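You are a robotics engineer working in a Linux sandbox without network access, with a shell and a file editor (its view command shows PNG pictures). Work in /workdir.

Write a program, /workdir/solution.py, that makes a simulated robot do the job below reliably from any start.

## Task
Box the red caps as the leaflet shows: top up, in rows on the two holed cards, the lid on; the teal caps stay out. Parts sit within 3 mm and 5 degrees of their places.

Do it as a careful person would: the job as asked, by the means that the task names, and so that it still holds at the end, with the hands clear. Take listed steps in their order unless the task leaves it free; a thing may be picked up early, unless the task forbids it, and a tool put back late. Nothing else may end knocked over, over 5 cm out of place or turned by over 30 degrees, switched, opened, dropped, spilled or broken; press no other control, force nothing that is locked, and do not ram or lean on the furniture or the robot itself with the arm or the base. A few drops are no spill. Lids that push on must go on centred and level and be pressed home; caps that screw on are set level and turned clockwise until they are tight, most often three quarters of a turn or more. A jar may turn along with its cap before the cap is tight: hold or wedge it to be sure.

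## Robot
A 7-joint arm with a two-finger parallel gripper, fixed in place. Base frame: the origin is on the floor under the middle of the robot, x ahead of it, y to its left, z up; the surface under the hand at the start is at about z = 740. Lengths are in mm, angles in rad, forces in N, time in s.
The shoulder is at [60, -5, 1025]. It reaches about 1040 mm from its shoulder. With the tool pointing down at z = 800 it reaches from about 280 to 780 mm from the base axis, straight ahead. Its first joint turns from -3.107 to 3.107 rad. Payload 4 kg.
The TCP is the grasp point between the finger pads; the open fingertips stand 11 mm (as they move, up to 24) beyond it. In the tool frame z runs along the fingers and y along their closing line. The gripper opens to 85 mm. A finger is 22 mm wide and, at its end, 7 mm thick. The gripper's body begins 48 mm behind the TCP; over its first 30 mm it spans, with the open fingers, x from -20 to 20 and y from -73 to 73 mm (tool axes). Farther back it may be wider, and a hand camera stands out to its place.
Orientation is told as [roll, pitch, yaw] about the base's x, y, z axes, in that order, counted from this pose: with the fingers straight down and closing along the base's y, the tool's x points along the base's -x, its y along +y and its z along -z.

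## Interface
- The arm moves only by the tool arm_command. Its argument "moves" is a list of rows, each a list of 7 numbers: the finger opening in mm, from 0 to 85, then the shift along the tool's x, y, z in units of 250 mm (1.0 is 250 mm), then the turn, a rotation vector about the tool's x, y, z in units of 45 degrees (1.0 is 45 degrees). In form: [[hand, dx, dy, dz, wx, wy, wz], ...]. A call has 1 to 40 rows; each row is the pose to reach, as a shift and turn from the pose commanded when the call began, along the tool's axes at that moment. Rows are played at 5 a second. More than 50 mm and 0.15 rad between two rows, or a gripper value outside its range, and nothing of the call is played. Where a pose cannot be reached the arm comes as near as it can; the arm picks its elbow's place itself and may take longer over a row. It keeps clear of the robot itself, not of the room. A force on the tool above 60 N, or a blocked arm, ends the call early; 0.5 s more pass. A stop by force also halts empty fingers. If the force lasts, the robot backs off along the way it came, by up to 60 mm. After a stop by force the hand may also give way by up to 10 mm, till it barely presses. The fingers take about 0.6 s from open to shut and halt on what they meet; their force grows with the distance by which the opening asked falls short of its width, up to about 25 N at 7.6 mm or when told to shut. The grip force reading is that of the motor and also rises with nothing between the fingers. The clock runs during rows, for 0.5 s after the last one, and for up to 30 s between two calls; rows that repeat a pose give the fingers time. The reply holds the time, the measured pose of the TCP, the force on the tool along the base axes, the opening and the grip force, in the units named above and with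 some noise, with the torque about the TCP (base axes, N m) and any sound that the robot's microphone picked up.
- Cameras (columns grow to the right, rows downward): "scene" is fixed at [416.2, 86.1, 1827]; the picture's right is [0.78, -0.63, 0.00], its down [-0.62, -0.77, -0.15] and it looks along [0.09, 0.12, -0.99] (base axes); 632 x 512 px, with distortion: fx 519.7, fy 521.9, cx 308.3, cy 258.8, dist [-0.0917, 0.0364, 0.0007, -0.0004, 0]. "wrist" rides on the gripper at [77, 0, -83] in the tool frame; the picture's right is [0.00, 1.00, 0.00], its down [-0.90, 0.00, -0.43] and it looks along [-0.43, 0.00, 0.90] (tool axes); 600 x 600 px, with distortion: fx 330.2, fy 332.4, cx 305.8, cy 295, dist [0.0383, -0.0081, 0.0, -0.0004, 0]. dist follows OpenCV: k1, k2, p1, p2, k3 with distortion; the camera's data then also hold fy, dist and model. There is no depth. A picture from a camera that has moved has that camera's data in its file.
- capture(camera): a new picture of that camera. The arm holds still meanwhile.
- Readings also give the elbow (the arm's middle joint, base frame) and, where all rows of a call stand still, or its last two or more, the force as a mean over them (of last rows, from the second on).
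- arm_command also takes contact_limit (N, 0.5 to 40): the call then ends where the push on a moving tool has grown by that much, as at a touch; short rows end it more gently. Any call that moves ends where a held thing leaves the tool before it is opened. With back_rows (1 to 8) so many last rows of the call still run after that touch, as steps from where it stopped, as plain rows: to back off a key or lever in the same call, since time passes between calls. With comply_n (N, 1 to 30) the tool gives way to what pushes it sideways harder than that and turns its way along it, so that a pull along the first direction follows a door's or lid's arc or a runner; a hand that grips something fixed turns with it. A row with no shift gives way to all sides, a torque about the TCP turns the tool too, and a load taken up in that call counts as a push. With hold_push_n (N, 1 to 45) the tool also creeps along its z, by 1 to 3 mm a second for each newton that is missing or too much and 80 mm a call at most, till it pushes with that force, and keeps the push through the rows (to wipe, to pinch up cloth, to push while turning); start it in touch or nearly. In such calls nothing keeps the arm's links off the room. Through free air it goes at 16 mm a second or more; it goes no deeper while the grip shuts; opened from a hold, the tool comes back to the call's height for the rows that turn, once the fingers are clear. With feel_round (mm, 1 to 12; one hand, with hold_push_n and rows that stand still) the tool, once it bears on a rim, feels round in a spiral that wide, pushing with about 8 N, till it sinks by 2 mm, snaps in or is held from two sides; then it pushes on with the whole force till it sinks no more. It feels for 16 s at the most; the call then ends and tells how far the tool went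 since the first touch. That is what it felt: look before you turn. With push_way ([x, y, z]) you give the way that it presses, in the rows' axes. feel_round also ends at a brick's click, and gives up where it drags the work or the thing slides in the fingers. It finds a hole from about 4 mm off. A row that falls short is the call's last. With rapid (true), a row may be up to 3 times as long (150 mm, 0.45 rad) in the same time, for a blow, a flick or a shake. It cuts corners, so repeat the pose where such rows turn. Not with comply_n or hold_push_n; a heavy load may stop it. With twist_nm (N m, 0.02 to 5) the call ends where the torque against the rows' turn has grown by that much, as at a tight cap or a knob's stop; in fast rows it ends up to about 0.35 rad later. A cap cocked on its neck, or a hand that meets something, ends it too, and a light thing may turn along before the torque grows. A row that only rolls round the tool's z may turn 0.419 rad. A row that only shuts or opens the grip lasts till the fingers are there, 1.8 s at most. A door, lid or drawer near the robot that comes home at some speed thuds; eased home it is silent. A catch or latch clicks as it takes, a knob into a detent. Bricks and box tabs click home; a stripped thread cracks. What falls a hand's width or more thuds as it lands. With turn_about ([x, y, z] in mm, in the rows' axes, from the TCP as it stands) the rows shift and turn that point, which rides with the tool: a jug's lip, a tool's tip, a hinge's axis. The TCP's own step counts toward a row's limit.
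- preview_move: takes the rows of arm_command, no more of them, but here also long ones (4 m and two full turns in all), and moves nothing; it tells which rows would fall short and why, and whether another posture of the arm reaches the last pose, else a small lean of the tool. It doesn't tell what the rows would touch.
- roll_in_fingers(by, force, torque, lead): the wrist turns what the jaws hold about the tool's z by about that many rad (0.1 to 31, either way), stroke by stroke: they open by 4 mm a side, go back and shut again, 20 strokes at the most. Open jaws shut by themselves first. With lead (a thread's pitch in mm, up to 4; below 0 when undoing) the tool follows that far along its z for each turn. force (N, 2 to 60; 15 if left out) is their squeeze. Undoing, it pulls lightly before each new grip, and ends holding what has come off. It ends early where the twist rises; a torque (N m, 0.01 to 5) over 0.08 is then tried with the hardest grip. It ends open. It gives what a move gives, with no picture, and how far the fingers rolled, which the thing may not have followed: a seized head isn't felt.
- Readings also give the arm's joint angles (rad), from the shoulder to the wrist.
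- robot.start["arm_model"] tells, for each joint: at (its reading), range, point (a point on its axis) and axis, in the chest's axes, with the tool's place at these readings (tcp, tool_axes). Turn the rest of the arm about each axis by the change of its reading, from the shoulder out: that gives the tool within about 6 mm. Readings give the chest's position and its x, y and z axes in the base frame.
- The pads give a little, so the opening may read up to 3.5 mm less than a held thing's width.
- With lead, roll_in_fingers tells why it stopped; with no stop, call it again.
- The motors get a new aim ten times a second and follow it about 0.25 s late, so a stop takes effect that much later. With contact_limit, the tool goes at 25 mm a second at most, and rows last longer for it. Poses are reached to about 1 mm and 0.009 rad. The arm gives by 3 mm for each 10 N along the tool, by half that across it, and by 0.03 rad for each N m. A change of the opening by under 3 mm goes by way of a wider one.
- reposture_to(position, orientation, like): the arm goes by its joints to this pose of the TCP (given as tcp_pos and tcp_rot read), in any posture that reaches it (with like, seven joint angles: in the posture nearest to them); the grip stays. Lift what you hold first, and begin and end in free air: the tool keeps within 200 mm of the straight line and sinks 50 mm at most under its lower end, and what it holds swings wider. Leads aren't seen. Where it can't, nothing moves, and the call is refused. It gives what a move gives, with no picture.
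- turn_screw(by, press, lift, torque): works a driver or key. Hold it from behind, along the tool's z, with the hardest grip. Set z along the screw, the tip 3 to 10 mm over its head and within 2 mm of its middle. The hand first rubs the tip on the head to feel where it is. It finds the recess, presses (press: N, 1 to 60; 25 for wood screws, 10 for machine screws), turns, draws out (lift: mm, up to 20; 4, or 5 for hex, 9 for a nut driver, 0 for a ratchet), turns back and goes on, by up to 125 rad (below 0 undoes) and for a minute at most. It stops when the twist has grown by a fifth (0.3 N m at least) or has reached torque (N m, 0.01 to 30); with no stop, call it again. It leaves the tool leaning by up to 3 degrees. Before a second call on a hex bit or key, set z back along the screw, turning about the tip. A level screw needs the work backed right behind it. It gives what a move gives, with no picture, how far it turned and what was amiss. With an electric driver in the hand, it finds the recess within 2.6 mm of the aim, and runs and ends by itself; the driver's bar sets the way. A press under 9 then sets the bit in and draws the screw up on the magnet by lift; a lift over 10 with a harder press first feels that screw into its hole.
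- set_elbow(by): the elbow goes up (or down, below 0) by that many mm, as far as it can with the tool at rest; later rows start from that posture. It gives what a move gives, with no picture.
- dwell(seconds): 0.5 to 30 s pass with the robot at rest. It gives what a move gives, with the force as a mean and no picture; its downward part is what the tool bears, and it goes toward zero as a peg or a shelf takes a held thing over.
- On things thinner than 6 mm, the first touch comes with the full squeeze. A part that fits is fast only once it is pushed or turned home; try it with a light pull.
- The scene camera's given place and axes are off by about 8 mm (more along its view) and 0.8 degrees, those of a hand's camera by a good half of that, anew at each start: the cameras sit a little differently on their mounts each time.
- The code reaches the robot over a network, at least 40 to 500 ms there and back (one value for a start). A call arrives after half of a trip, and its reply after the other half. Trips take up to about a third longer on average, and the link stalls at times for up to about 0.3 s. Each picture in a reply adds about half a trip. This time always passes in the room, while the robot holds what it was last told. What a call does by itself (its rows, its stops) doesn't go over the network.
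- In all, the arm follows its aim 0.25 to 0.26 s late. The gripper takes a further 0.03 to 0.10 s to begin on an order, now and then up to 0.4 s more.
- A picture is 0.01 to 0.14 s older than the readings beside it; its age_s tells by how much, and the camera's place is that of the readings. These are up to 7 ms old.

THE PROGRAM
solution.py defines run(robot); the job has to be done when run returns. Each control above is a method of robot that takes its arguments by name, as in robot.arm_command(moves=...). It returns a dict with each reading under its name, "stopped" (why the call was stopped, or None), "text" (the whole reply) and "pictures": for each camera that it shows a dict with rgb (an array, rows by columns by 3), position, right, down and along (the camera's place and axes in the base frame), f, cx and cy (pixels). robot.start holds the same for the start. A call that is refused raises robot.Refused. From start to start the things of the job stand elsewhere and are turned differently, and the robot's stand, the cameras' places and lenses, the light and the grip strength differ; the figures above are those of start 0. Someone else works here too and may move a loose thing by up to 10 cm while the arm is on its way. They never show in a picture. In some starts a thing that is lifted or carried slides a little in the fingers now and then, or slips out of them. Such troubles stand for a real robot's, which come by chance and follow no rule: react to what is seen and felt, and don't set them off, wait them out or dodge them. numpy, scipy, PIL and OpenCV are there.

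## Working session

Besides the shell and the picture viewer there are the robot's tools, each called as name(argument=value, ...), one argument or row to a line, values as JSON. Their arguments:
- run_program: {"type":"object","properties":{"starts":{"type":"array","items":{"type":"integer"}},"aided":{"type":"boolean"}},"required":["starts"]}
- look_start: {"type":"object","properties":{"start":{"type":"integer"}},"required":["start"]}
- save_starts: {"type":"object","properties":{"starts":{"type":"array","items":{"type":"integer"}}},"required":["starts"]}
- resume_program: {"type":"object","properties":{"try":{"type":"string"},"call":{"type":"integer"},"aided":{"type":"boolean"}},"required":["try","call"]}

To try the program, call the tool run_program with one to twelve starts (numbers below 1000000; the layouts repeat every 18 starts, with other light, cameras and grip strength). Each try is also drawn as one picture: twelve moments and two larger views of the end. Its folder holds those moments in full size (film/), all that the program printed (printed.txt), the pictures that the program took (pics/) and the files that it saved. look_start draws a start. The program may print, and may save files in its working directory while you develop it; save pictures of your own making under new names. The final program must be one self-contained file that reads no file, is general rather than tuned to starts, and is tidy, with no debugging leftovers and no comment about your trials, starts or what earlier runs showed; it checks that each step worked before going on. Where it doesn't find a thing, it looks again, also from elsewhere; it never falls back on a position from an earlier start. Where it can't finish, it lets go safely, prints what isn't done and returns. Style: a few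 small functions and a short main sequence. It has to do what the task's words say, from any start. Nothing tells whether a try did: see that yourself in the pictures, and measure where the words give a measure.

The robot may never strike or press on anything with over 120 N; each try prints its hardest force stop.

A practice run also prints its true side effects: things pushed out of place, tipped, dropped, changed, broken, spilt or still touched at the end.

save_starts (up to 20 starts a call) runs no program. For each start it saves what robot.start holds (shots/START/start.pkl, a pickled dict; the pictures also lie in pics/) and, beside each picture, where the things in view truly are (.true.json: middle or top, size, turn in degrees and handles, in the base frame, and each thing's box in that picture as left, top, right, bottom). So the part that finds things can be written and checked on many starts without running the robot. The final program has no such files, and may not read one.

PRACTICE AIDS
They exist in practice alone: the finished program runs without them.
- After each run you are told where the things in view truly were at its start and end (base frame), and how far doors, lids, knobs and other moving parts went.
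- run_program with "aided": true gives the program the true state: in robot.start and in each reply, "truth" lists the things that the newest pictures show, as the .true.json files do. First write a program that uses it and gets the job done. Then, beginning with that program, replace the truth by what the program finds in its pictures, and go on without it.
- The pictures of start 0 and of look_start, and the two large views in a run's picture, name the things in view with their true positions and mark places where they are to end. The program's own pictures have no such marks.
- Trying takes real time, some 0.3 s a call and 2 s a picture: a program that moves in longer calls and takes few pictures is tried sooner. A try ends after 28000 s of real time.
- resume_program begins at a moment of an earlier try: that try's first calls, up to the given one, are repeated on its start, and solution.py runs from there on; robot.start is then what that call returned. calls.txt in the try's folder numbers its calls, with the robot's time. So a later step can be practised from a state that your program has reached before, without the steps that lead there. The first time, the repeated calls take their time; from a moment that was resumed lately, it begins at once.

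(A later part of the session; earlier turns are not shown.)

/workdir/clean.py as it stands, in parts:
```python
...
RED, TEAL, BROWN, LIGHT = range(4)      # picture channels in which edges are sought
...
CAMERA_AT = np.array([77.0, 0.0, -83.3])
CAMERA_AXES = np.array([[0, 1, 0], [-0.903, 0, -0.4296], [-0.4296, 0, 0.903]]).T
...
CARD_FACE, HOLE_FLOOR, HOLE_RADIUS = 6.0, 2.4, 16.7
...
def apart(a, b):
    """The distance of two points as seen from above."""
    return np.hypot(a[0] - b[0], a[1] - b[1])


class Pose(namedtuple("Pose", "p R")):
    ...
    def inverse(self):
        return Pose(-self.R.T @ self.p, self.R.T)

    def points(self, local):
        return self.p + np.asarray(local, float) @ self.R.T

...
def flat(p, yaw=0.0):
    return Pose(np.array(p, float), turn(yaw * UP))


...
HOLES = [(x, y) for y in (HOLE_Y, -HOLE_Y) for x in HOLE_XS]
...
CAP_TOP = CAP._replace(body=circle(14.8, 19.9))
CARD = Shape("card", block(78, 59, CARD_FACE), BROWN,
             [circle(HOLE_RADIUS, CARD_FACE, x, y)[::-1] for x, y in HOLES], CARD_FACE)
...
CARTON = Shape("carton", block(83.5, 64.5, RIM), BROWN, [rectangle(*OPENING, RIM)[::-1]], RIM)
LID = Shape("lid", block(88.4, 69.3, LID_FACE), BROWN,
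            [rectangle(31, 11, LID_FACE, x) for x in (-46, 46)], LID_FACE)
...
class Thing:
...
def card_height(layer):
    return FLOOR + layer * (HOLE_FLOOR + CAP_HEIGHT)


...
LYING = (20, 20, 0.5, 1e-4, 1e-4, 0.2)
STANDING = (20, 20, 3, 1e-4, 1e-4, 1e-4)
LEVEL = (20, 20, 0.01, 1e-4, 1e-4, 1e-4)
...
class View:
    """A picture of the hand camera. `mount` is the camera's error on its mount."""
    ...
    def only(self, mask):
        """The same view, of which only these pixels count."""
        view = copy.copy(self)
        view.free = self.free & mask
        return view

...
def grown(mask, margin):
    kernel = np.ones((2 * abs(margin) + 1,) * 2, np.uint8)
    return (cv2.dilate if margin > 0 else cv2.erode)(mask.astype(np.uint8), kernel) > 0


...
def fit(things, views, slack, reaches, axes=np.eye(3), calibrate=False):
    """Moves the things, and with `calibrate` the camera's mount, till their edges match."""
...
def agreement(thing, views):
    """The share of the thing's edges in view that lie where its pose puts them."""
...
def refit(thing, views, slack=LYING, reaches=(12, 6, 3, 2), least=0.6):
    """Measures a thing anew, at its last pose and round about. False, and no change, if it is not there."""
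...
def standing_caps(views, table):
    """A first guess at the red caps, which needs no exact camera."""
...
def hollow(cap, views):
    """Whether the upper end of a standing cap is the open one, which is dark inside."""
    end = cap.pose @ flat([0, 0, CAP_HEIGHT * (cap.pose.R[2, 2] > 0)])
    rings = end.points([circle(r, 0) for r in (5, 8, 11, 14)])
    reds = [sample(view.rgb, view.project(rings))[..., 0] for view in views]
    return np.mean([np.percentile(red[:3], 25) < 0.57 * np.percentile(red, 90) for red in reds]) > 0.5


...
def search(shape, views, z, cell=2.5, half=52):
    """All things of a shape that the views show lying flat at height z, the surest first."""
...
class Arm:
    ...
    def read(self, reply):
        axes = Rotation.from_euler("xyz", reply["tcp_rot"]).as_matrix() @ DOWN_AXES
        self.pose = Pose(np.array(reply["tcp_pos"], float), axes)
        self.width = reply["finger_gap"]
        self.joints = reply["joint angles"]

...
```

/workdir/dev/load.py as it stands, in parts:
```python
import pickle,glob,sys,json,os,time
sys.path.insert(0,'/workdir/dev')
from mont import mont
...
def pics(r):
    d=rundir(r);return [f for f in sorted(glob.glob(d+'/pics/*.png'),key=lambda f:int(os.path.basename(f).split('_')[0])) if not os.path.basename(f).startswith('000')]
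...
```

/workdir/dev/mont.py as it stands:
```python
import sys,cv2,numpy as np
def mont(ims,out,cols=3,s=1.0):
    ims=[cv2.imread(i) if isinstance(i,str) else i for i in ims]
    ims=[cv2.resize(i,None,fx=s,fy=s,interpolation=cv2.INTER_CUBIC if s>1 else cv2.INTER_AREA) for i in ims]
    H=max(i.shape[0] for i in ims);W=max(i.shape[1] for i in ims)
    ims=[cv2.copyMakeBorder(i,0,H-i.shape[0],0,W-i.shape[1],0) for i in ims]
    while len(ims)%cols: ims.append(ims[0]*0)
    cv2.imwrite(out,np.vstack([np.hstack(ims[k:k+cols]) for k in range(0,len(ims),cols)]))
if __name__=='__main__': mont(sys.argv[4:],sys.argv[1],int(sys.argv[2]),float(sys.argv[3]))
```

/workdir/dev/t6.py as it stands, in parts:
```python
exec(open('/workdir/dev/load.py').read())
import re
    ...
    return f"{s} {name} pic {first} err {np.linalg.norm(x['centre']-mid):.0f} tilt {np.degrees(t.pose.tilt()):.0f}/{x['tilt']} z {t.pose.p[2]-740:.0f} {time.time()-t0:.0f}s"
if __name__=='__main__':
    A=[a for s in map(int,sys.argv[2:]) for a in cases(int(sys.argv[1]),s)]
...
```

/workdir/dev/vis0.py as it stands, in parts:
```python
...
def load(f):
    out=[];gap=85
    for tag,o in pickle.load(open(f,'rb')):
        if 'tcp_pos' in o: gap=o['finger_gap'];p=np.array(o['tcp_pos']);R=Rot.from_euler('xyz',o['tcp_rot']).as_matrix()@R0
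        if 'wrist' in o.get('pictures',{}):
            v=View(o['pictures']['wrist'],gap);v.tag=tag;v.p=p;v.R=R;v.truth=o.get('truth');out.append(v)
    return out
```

```bash
cd /workdir; sed -n 880,1323p solution.py
```

```text
    else:
        raise Trouble("the carton, the two cards and the lid were not all found")
    bench.carton, bench.cards, bench.lid = cartons[0], cards[:2], lids[0]
    bench.middle = bench.carton.pose.p[1]
    if bench.carton.pose.R[:, 1] @ (bench.carton.pose.p - SHOULDER) < 0:
        bench.carton.pose = bench.carton.pose @ flat([0, 0, 0], np.pi)
    views += views_of(bench, rim_of(bench.carton), 190, -0.2, ((1.4, 0.0), (1.4, 0.6), (-1.4, 0.0)))
    parts = [bench.carton, bench.lid, *bench.cards]
    fit(parts + caps, views, (20, 20, 3, 1e-4, 1e-4, 0.2), (5, 3, 2, 2), calibrate=True)
    bench.table = np.median([part.pose.p[2] for part in parts])
    take_stock(bench, views)


def look_again(bench):
    """Finds everything anew after a step that did not work."""
    far = overviews(bench, bench.troubles)
    relocate_carton(bench, far)
    near = views_of_carton(bench)
    relocate_carton(bench, near)
    for thing in [*bench.cards, bench.lid]:
        relocate(bench, thing, far + near)
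    take_stock(bench, far + near)


def examine(bench, cap, count):
    """Looks at a cap from three sides, other ones at each count, to learn how it lies."""
    bench.arm.grip(85)
    known = [other for other in bench.caps if other is not cap] + bench.boxed_caps()
    sides = [(side + 0.5 * ((count + 1) % 3 - 1), 0.12 * (count % 2)) for side in (1.4, 0, -1.4)]
    views = [view.without(known, 3) for view in views_of(bench, cap.middle(), 210, 0.0, sides)]
    if bench.carton.beyond(cap.middle()) < 0:
        views = [view.only(opening(bench, view) | ~view.covered([bench.carton.body()], 2)) for view in views]
    found = [other for other in find_caps(CAP, views, bench.table) if apart(other.middle(), cap.middle()) < 40]
    if not found:
        raise Trouble("a cap is not where it was")
    axis, cap.pose = cap.pose.R[:, 2], found[0].pose
    if abs(cap.pose.R[2, 2]) > 0.5:
        axis = -UP if hollow(cap, views) else UP
    if cap.pose.R[:, 2] @ axis < 0:
        cap.set_axes(cap.pose.R @ turn([np.pi, 0, 0]))
        refit(cap, views, FALLEN, (5, 3, 2))


# ---------------------------------------------------------------- taking and putting down

def close_on(bench, thing, hand, way, widths):
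    """Comes in against `way` to the grasp and shuts the fingers. False, and backs off, if they hold no such thing."""
    arm, gap = bench.arm, bench.arm.gap
    if arm.move(hand.shifted(16 * way), step=10, contact_limit=4):
        arm.settle(hand.shifted(16 * way), within=1.0)
        for _ in range(2):
            free = arm.feel(way * (way @ (hand.p - arm.pose.p)))
            short = way @ (arm.pose.p - hand.p)
            if short < 1.5 or not free:
                break
        if short < 2:
            arm.grip(0)
            if widths[0] < arm.width < widths[1]:
                bench.held, bench.grip = thing, arm.pose.inverse() @ thing.pose
                return True
            arm.grip(gap)
    arm.move(arm.aim.shifted(40 * way), step=15)
    return False


def let_go(bench, gap):
    bench.check_grip()
    bench.held = None
    bench.arm.grip(gap)


def free_spot(bench):
    """The tool pose that sets the held thing, as upright as the hand can, on an open part of the table."""
    things, body = bench.things(but=bench.held), bench.held.shape.body
    load = np.vstack([along_loop(body[body[:, 2] == 0] * k, 8.0)[0] for k in (0.3, 0.65, 1)])
    points = np.vstack([hand_points(CAP_GAP), bench.grip.points(load)])
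    x, y = np.meshgrid(np.arange(360, 660, 15), bench.middle + np.arange(-330, 331, 15))
    spots = [p for p in np.c_[x.ravel(), y.ravel(), np.full(x.size, bench.table)] if 330 < apart(p, SHOULDER) < 600]
    wanted = body.max() + 60
    spots.sort(key=lambda p: 0.03 * apart(p, bench.arm.pose.p) - min([wanted] + [t.beyond(p) for t in things]))
    lean = np.clip(upright_lean(bench.grip.R[:, 2]), *LEANS)
    for spot in spots:
        axes = hand_axes(bearing(spot - SHOULDER) + np.copysign(np.pi / 2, spot[1] - bench.middle), lean)
        corners = bench.grip.points(body) @ axes.T
        hand = Pose(spot - [*corners.mean(0)[:2], corners[:, 2].min()], axes)
        if bench.allows(hand) and room_for(hand, points, things) >= 5:
            return hand
    raise Trouble("there is no free place on the table")


def put_down(bench):
    """Puts a card or the lid back where it lay on the table, if the arm gets there, and all else on a free spot."""
    thing = bench.held
    hand = bench.source @ bench.grip.inverse() if bench.source and thing.shape is not CAP else None
    if not (hand and reachable(hand, 730)):
        hand = free_spot(bench)
    bench.travel(hand.shifted(20 * UP))
    bench.arm.feel(-26 * UP, force=3, step=3)
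    let_go(bench, bench.arm.width + 9)
    if thing.shape is CAP and thing.pose.tilt() < 0.55:
        thing.pose = flat([*thing.middle()[:2], bench.table])


def take_by_fin(bench, thing):
    """Picks up a card or the lid."""
    bench.arm.grip(FIN_GAP)
    view = bench.look_from(fin_grasp(thing).shifted(55 * thing.pose.R[:, 2]))
    if not (measure(bench, thing, [view]) or measure(bench, thing, [view], FALLEN, least=0.6)):
        raise Trouble(f"the {thing.shape.name} is not where it was")
    if not close_on(bench, thing, fin_grasp(thing), thing.pose.R[:, 2], (1, 7)):
        raise Trouble(f"the {thing.shape.name} could not be picked up")
    if thing.pose.p[2] < bench.table + 2.5:
        bench.source = thing.pose


def row_heading(bench):
    return facing(bearing(bench.carton.pose.R[:, 0]), bench.carton.pose.p)


def best_cap_grasp(bench, cap):
    """The grasp with the most room for the hand and the least handling."""
    others, best = bench.things(but=cap), Grasp(np.inf, None, CAP_GAP)
    for cost, hand, gap in cap_grasps(cap, row_heading(bench)):
        if cost < best.cost and bench.allows(hand):
            room = room_for(hand, hand_points(gap), others)
            best = min(best, Grasp(cost + 5 - room + CRAMPED * (room < 1), hand, gap), key=lambda grasp: grasp.cost)
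    return best


def astray(bench, cap):
    """Whether a cap does anything but stand top up on the table or a tray."""
    on_part = any(part.beyond(cap.middle()) < 0 for part in [bench.carton, bench.lid, *bench.cards])
    return on_part or cap.pose.tilt() > 0.2 or abs(cap.pose.p[2] - bench.table - TRAY_FLOOR / 2) > 7


def stands_top_up(bench, cap, view):
    """Measures a cap that should stand on the table or a tray."""
    seen = Thing(CAP, flat(cap.pose.p))
    if not refit(seen, [view], STANDING, least=0.8) or hollow(seen, [view]):
        return False
    gap = bench.table + TRAY_FLOOR * any(tray.beyond(seen.pose.p) < 0 for tray in bench.trays) - seen.pose.p[2]
    if abs(gap) > 3.2:
        return False
    cap.pose = seen.pose.shifted(gap * UP)
    fit([cap], [view], LEVEL, (4, 2))
    return True


def hover_over(bench, cap):
    """Goes to above the best grasp on a cap. That grasp, and whether the cap is seen to stand as it should."""
    grasp = best_cap_grasp(bench, cap)
    if grasp.hand is None:
        raise Trouble("a cap is out of reach")
    bench.arm.grip(grasp.gap)
    view = bench.look_from(grasp.hand.shifted(50 * UP))
    return grasp, not astray(bench, cap) and stands_top_up(bench, cap, view)


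def draw_clear(bench, cap):
    """Draws a cap away from what hems it in, with the shut fingers resting on its top."""
    arm, middle = bench.arm, cap.middle()
    walls = [thing for thing in bench.things(but=cap) if thing.body()[:, 2].max() > middle[2] - 5]
    way = max(circle(14, 0), key=lambda way: min([99] + [abs(wall.beyond(middle + way)) for wall in walls]))
    top = np.r_[middle[:2], cap.body()[:, 2].max() + fingertip(0)]
    hands = [Pose(top, hand_axes(row_heading(bench) + k * np.pi / 2)) for k in (0, 1, -1)]
    hand = max(hands, key=lambda hand: (bench.allows(hand), room_for(hand, hand_points(0), walls)))
    arm.grip(0)
    bench.travel(hand.shifted(45 * UP))
    if not arm.feel(-53 * UP, force=2, step=4):
        arm.move(arm.aim.shifted(way), step=2, hold_push_n=3)
        arm.aim = arm.pose
    arm.move(arm.aim.shifted(45 * UP), step=15)


def next_cap(bench):
    """A cap that has fallen into the carton, else one that is astray, else the easiest."""
    if not bench.caps:
        raise Trouble("no more red caps can be found")
    return min(bench.caps, key=lambda cap: (
        bench.carton.beyond(cap.middle()) > 0, not astray(bench, cap),
        best_cap_grasp(bench, cap).cost + apart(cap.pose.p, bench.carton.pose.p) / 300))


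def take_cap(bench):
    """Picks up a cap from straight above. One that cannot be taken so is first stood on a free spot."""
    for attempt in range(10):
        cap = next_cap(bench)
        grasp, plain = (None, False) if astray(bench, cap) else hover_over(bench, cap)
        if not plain:
            examine(bench, cap, attempt + bench.troubles)
            grasp, plain = hover_over(bench, cap)
        if grasp.cost < CRAMPED and close_on(bench, cap, cap_grasp(cap, grasp.hand.R), UP, (17, 38)):
            if plain and abs(upright_lean(bench.grip.R[:, 2])) < 0.05:
                return
            put_down(bench)
        elif grasp.cost < CRAMPED and plain:
            raise Trouble("a cap could not be picked up")
        else:
            draw_clear(bench, cap)
    raise Trouble("no cap could be stood upright")


# ---------------------------------------------------------------- the job

def view_of_carton(bench, hand):
    """A picture with the carton measured in it."""
    view = bench.look_from(hand)
    if not measure(bench, bench.carton, [view], least=0.6):
        raise CartonGone("the carton is not where it was")
    return view


def view_from_above(bench):
    """A picture of the whole carton between the wide open fingers."""
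    hand = camera_pose(rim_of(bench.carton), row_heading(bench), 0.0, 180, -0.06)
    bench.travel(hand)
    bench.arm.grip(85)
    return view_of_carton(bench, hand)


def measure_grip(bench, view):
    """Measures how the held thing sits in the fingers, in which it may have slid."""
    shape = bench.held.shape
    if shape is CAP:
        slides = [(0, 0, 0)]
        slack, least, view = (4, 1, 0.01, 1e-4, 1e-4, 1e-4), 0.68, view.without(bench.boxed_caps(), 3)
    else:
        slides = [(x, z, pitch) for pitch in (0, -0.2, 0.2) for x in (0, -8, 8) for z in (0, 7)]
        slack, least, view = (10, 2, 10, 0.02, 0.2, 0.02), 0.6, view.only(~grown(view.patches[RED], 4))
    guesses = [view.hand @ Pose(np.array([x, 0, z]), turn([0, pitch, 0])) @ bench.grip for x, z, pitch in slides]
    score, seen = best_fit(shape, guesses, [view], slack, (16, 8, 4, 2, 2), view.hand.R, enough=0.8)
    if shape is CAP and score < 0.9:
        sunk = best_fit(shape, guesses, [view], (4, 1, 4, 1e-4, 1e-4, 1e-4), (16, 8, 4, 2, 2), view.hand.R)
        score, seen = sunk if sunk[0] > score + 0.05 else (score, seen)
    if score < least:
        raise Trouble(f"a {shape.name} does not sit right in the fingers")
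    bench.grip = view.hand.inverse() @ seen.pose


def set_down(bench, hand):
    """Lowers the held thing to the hand's goal, taking aim at the carton's rim and just over the goal.

    True if it touched down at the goal's height.
    """
    arm, rim = bench.arm, bench.table + RIM - (hand @ bench.grip).p[2]
    arm.move(hand.shifted((rim + 15) * UP))
    for height in (rim + 2.5, 6):
        free = arm.feel((hand.p[2] + height - arm.pose.p[2]) * UP, step=8)
        bench.check_grip()
        if not free:
            return False
        arm.settle(hand.shifted(height * UP), within=0.6)
    arm.feel((hand.p[2] - 4 - arm.pose.p[2]) * UP, force=3, step=2)
    bench.check_grip()
    if not -2.5 < arm.pose.p[2] - hand.p[2] < 1.6:
        return False
    if apart(arm.pose.p, hand.p) > 0.9:
        arm.settle(Pose(np.r_[hand.p[:2], arm.pose.p[2] + 0.6], hand.R), within=0.7)
    return True


def bring_to_carton(bench, height):
    """Sets the held card or lid down in the middle of the carton, either way round, its underside at this height."""
    def goal():
        place = np.r_[bench.carton.pose.p[:2], bench.table + height]
        hands = [Pose(place, bench.carton.pose.R @ turn(yaw * UP)) @ bench.grip.inverse() for yaw in (0, np.pi)]
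        return min(hands, key=lambda hand: abs(wrap(heading_of(hand.R) - bearing(place - SHOULDER))))

    for _ in range(3):
        hand = goal()
        back = turn(heading_of(hand.R) * UP)[:, 0] * (48 + 35 * hand.R[2, 0])
        measure_grip(bench, view_of_carton(bench, hand.shifted((RIM + 15 - height) * UP - back)))
        if set_down(bench, goal()):
            return
    raise Trouble(f"the {bench.held.shape.name} does not go into its place")


def misplaced(bench, thing, height):
    """How far the corners of a card or the lid are from their places on the carton."""
    corners = rectangle(60, 40, 0)
    pose = bench.carton.pose.inverse() @ thing.pose
    return np.abs(pose.points(corners * np.sign(pose.R[0, 0])) - corners - height * UP).max()


def lay_card(bench):
    """Lays a card on the carton's floor or on the first layer of caps."""
    if not bench.held:
        take_by_fin(bench, min(bench.cards, key=lambda card: apart(card.pose.p, bench.carton.pose.p)))
    card, height = bench.held, card_height(bench.layers)
    bring_to_carton(bench, height)
    let_go(bench, 14)
    seen = measure(bench, card, [view_from_above(bench)], (3, 3, 2, 0.02, 0.02, 0.03), (5, 3, 2))
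    if not seen or misplaced(bench, card, height) > 1.6:
        raise Trouble("a card does not lie in its place")
    pose = bench.carton.pose.inverse() @ card.pose
    bench.card, bench.filled, bench.full = pose @ flat([0, 0, 0], np.pi * (pose.R[0, 0] < 0)), [], False
    bench.cards.remove(card)
    bench.layers += 1


def hole_view(bench, hole, heading):
    """A picture of a hole past the held cap, with the carton and the card measured in it."""
    ahead = turn(heading * UP)[:, 0]
    place = bench.carton.pose.points([*hole, RIM + 54])
    place -= ahead * max(ahead @ (place - bench.carton.pose.p) + 10, 0)
    view = view_of_carton(bench, Pose(place, hand_axes(heading)))
    card = Thing(CARD, bench.carton.pose @ bench.card)
    measure(bench, card, [view], (1, 1, 0.01, 1e-4, 1e-4, 0.005), (5, 3, 2), least=0.6)
    bench.card = bench.carton.pose.inverse() @ card.pose
    return view


def seat_cap(bench, hole):
    """Stands a cap in a hole of the upper card."""
    if not bench.held:
        take_cap(bench)
    cap, heading = bench.held, row_heading(bench)
    for _ in range(3):
        measure_grip(bench, hole_view(bench, hole, heading))
        on_card = bench.card.points([*hole, 0])
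        place = bench.carton.pose.points(on_card + np.clip([*hole, 0] - on_card, -1.5, 1.5) / 3)
        place[2] = bench.table + card_height(bench.layers - 1) + HOLE_FLOOR
        if set_down(bench, Pose(place - hand_axes(heading) @ bench.grip.p, hand_axes(heading))):
            let_go(bench, 2 * CAP_RADIUS + 4)
            bench.caps.remove(cap)
            bench.filled.append(hole)
            return
    raise Trouble("a cap does not go into its hole")


def stands_in(bench, hole, views):
    """Whether a cap stands top up in its place in a hole of the upper card."""
    top = Thing(CAP_TOP, bench.cap_in(hole).pose)
    seen = refit(top, views, LEVEL, (6, 3, 2), least=0.55)
    return seen and not hollow(top, views) and apart(bench.carton.pose.inverse().points(top.pose.p), hole) < 2.5


def check_caps(bench):
    """Makes sure of the caps on the upper card, in doubt from more sides. Any not in its place is loose again."""
    views = [view_from_above(bench)]
    wrong = [hole for hole in bench.filled if not stands_in(bench, hole, views)]
    if wrong:
        views = views_of_carton(bench)
        relocate_carton(bench, views)
        wrong = [hole for hole in wrong if not stands_in(bench, hole, views)]
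    if wrong:
        bench.filled = [hole for hole in bench.filled if hole not in wrong]
        raise Trouble("a cap does not stand in its place")


def uncover(bench):
    """Takes a card or the lid that has fallen on the carton off it again."""
    for thing in [*bench.cards, bench.lid]:
        if thing.pose.p[2] > bench.table + RIM / 3:
            take_by_fin(bench, thing)
            put_down(bench)


def fill_card(bench):
    """Fills the far row, then the near one, each from the camera's end so that the next hole shows."""
    if bench.filled and not bench.held:
        uncover(bench)
        check_caps(bench)
    forward = np.cos(row_heading(bench) - bearing(bench.carton.pose.R[:, 0])) > 0
    for hole in sorted(HOLES, key=lambda hole: (-hole[1], -hole[0] if forward else hole[0])):
        if hole not in bench.filled:
            seat_cap(bench, hole)
            check_caps(bench)
    bench.full = True


def close_lid(bench):
    """Puts the lid on and presses it home."""
    if not bench.held:
        take_by_fin(bench, bench.lid)
    bring_to_carton(bench, LID_HEIGHT)
    bench.arm.feel(-5 * UP, force=10, step=1)
    let_go(bench, 18)
    view = bench.look_from(camera_pose(rim_of(bench.carton), row_heading(bench), 0.0, 200, -0.2))
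    seen = measure(bench, bench.lid, [view], (5, 5, 5, 0.05, 0.05, 0.05))
    if not seen or misplaced(bench, bench.lid, LID_HEIGHT) > 2.8:
        raise Trouble("the lid does not sit in its place")
    bench.closed = True


def recover(bench, trouble):
    """Gets ready for another try. What the hand holds stays in it if only the carton has moved."""
    if bench.held and isinstance(trouble, CartonGone):
        if relocate_carton(bench, views_of(bench, rim_of(bench.carton), 330, -0.55, ((1.4, 0), (0, 0), (-1.4, 0)))):
            return
    if bench.held:
        put_down(bench)
    bench.full = False
    look_again(bench)


def next_step(bench):
    if bench.layers and not bench.full:
        fill_card(bench)
    elif bench.layers < 2:
        lay_card(bench)
    else:
        close_lid(bench)


def pack(bench):
    """Goes through the steps. After each trouble it looks again and takes up what is still to do."""
    trouble = None
    while not bench.closed:
        try:
            if trouble:
                recover(bench, trouble)
                trouble = None
            next_step(bench)
        except (Trouble, bench.arm.robot.Refused) as error:
            trouble = error
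            bench.troubles += 1
            print(f"Trouble: {trouble}.")
            if bench.troubles > MOST_TROUBLES:
                raise


def withdraw(bench):
    """Sets down whatever the hand still holds and takes the hand away from the work."""
    arm = bench.arm
    with suppress(Trouble, arm.robot.Refused):
        if bench.held:
            put_down(bench)
    if bench.held:
        arm.feel((bench.table - arm.pose.p[2]) * UP, force=3)
        arm.grip(arm.width + 9)
    arm.move(arm.aim.lifted_to(bench.table + 220), step=25)


def run(robot):
    bench = Bench(robot)
    try:
        survey(bench)
        pack(bench)
        print("Done: both cards and all 16 red caps are in the carton, and the lid is on.")
    except (Trouble, robot.Refused) as trouble:
        boxed = 8 * max(bench.layers - 1, 0) + len(bench.filled)
        print(f"Not done: {trouble}. {bench.layers} of 2 cards and {boxed} of 16 caps are in; the lid is not on.")
    withdraw(bench)
```

```bash
cd /workdir; cat runs/015_start36/printed.txt; tail -70 runs/015_start36/calls.txt | cut -c1-160; ls runs/015_start36/pics | grep png | tr '\n' ' '; cat runs/015_start36/pics/348_wrist.json; ls runs/015_start36/film
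```

```text
Done: both cards and all 16 red caps are in the carton, and the lid is on.
448 757.2 s arm_command
449 758.7 s arm_command
450 763.3 s arm_command
451 764.1 s arm_command
452 764.3 s capture
453 765.7 s arm_command
454 767.1 s arm_command
455 768.8 s arm_command
456 770.1 s arm_command
457 772.4 s arm_command
458 773.8 s arm_command
459 775.7 s arm_command
460 777.3 s arm_command
461 778.6 s arm_command
462 779.4 s arm_command
463 779.6 s capture
464 781.6 s arm_command
465 785.6 s arm_command
466 786.5 s arm_command
467 786.6 s capture
468 789.2 s arm_command
469 790.5 s arm_command
470 792.1 s arm_command
471 793.6 s arm_command
472 799.0 s arm_command
473 801.1 s arm_command
474 803.6 s arm_command
475 805.2 s arm_command
476 806.5 s arm_command
477 811.0 s arm_command
478 811.8 s arm_command
479 812.0 s capture
480 814.5 s arm_command
481 815.8 s arm_command
482 817.4 s arm_command
483 818.8 s arm_command
484 823.3 s arm_command
485 824.1 s arm_command
486 824.3 s capture
487 825.8 s arm_command
488 827.1 s arm_command
489 828.8 s arm_command
490 830.1 s arm_command
491 831.8 s arm_command
492 833.3 s arm_command
493 835.3 s arm_command
494 837.0 s arm_command
495 838.2 s arm_command
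496 839.1 s arm_command
497 839.2 s capture
498 841.2 s arm_command
499 845.7 s arm_command
500 846.5 s arm_command
501 846.6 s capture
502 849.4 s arm_command
503 851.3 s arm_command
504 852.8 s arm_command
505 856.8 s arm_command
506 857.7 s arm_command
507 857.8 s capture
508 859.5 s arm_command
509 860.8 s arm_command
510 862.2 s arm_command
511 864.2 s arm_command
512 866.3 s arm_command
513 868.6 s arm_command
514 873.2 s arm_command
515 874.1 s arm_command
516 874.2 s capture
517 876.0 s arm_command
000_scene.png 000_wrist.png 004_wrist.png 009_wrist.png 012_wrist.png 016_wrist.png 020_wrist.png 024_wrist.png 028_wrist.png 032_wrist.png 035_wrist.png 040_wrist.png 045_wrist.png 053_wrist.png 074_wrist.png 079_wrist.png 087_wrist.png 109_wrist.png 114_wrist.png 122_wrist.png 133_wrist.png 137_wrist.png 144_wrist.png 159_wrist.png 163_wrist.png 171_wrist.png 193_wrist.png 197_wrist.png 204_wrist.png 217_wrist.png 221_wrist.png 228_wrist.png 242_wrist.png 246_wrist.png 255_wrist.png 268_wrist.png 273_wrist.png 279_wrist.png 293_wrist.png 297_wrist.png 305_wrist.png 321_wrist.png 325_wrist.png 332_wrist.png 344_wrist.png 348_wrist.png 355_wrist.png 373_wrist.png 377_wrist.png 385_wrist.png 396_wrist.png 400_wrist.png 406_wrist.png 417_wrist.png 421_wrist.png 428_wrist.png 439_wrist.png 443_wrist.png 458_wrist.png 464_wrist.png 475_wrist.png 480_wrist.png 491_wrist.png 497_wrist.png 509_wrist.png 513_wrist.png 526_wrist.png 533_wrist.png 544_wrist.png 548_wrist.png 555_wrist.png 564_wrist.png {"position": [371.2, 27.4, 911.1], "right": [0.9992, 0.0395, 0.0004], "down": [0.0355, -0.9016, 0.4312], "along": [0.0173, -0.4309, -0.9023], "f": 330.2, "cx": 305.8, "cy": 295.0, "fy": 332.4, "dist": [0.0383, -0.0081, 0.0, -0.0004, 0], "model": "radial", "age_s": 0.109}00_0s.png
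01_27s.png
02_100s.png
03_133s.png
04_168s.png
05_210s.png
06_294s.png
07_367s.png
08_453s.png
09_559s.png
10_767s.png
11_876s.png
```

```bash
cd /workdir; cat > dev/verify.py <<'EOF'
import sys; sys.path.insert(0,'/workdir/dev')
exec(open('/workdir/dev/load.py').read())
from multiprocessing import Pool
def jview(f,mount,gap=85):
    j=json.load(open(f[:-4]+'.json')); j['rgb']=cv2.imread(f)[...,::-1]
    axes=Rotation.from_matrix(np.array([j['right'],j['down'],j['along']]).T).as_matrix()
    tcp=np.array(j['position'])-axes@CAMERA_AXES.T@CAMERA_AT
    return View(j,tcp,gap,mount)
def one(r):
    fs=pics(r); mount=np.zeros(6)
    views=[jview(f,mount) for f in fs[:10]]
    table=740.
    caps=standing_caps(views[:7],table); fit(caps,views[:7],STANDING,(10,8,5,3,2),calibrate=True)
    cartons,cards,lids=(search(s,views[:7],table) for s in (CARTON,CARD,LID))
    parts=[cartons[0],lids[0],*cards[:2]]
    fit(parts+caps,views,(20,20,3,1e-4,1e-4,.2),(5,3,2,2),calibrate=True)
    table=np.median([p.pose.p[2] for p in parts]); carton=cartons[0]
    # find the pictures of a full card: straight-down check views with 8 caps in the carton
    out=[];best={}
    for f in fs[10:]:
        j=json.load(open(f[:-4]+'.json'))
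        v=None
        hit=np.array(j['position'])+np.array(j['along'])*180
        if abs(j['position'][2]-(table+54+180*0.903))>14: continue
        v=jview(f,mount)
        c=Thing(CARTON,carton.pose)
        vv=v.only(~grown(v.patches[RED],4))
        if not refit(c,[vv],LYING,least=.55):
            s=search(CARTON,[v],table)
            if not s: continue
            c=s[0]
        carton=c
        for layer in (0,1):
            offs=[];sc=[]
            for h in HOLES:
                t=Thing(CAP_TOP,c.pose@flat([*h,card_height(layer)+HOLE_FLOOR]))
                if refit(t,[v],LEVEL,(6,3,2),least=.55) and not hollow(t,[v]):
                    offs.append(apart(c.pose.inverse().points(t.pose.p),h)); sc.append(agreement(t,[v]))
            if len(offs)==8: out.append((f,layer,np.mean(sc),max(offs),np.mean(offs)))
    res={}
    for f in dict.fromkeys(o[0] for o in out):
        o=min((o for o in out if o[0]==f),key=lambda o:o[4]); res[o[1]]=o
    return r,res
if __name__=='__main__':
    run=int(sys.argv[1]); starts=[int(s) for s in sys.argv[2:]]
    with Pool(4) as p: R=p.map(one,[(run,s) for s in starts])
    ims={0:[],1:[]}
    for r,res in R:
        print(r,'  '.join(f"layer{l+1} {os.path.basename(o[0])} agree {o[2]:.2f} max {o[3]:.1f} mean {o[4]:.1f}" for l,o in sorted(res.items())))
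        for l,o in res.items():
            im=cv2.imread(o[0])[90:450,80:530].copy(); cv2.putText(im,f"{r[1]} L{l+1}",(5,22),0,.8,(255,255,255),2); ims[l].append(im)
    for l in (0,1): mont(ims[l],f'/workdir/dev/v{run}_L{l+1}.png',4,0.8)
EOF
nproc; time python3 dev/verify.py 15 36 37 38 39 40 41 42 43 44 45 46 47
```

```text
2
(15, 36) layer1 293_wrist.png agree 0.90 max 1.4 mean 0.5  layer2 544_wrist.png agree 0.85 max 1.0 mean 0.7
(15, 37) layer1 299_wrist.png agree 0.91 max 1.3 mean 0.6  layer2 564_wrist.png agree 0.89 max 0.9 mean 0.4
(15, 38) layer1 259_wrist.png agree 0.93 max 2.1 mean 1.3  layer2 472_wrist.png agree 0.81 max 1.8 mean 0.8
(15, 39) layer1 260_wrist.png agree 0.92 max 1.3 mean 0.7  layer2 474_wrist.png agree 0.83 max 0.9 mean 0.5
(15, 40) layer1 299_wrist.png agree 0.95 max 1.2 mean 0.8  layer2 569_wrist.png agree 0.87 max 1.5 mean 0.7
(15, 41) layer1 290_wrist.png agree 0.95 max 1.6 mean 0.7  layer2 557_wrist.png agree 0.84 max 1.1 mean 0.7
(15, 42) layer1 303_wrist.png agree 0.91 max 2.3 mean 1.6  layer2 540_wrist.png agree 0.83 max 1.0 mean 0.4
(15, 43) layer1 278_wrist.png agree 0.92 max 1.0 mean 0.5  layer2 551_wrist.png agree 0.87 max 0.7 mean 0.5
(15, 44) layer1 278_wrist.png agree 0.90 max 1.6 mean 0.8  layer2 523_wrist.png agree 0.81 max 1.4 mean 0.8
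(15, 45) layer1 284_wrist.png agree 0.93 max 1.1 mean 0.7  layer2 515_wrist.png agree 0.85 max 1.1 mean 0.7
(15, 46) layer1 274_wrist.png agree 0.91 max 1.4 mean 0.8  layer2 542_wrist.png agree 0.80 max 1.0 mean 0.5
(15, 47) layer1 308_wrist.png agree 0.94 max 1.0 mean 0.6  layer2 572_wrist.png agree 0.86 max 1.5 mean 0.6
real	4m37.820s
user	8m44.680s
sys	0m12.551s
```

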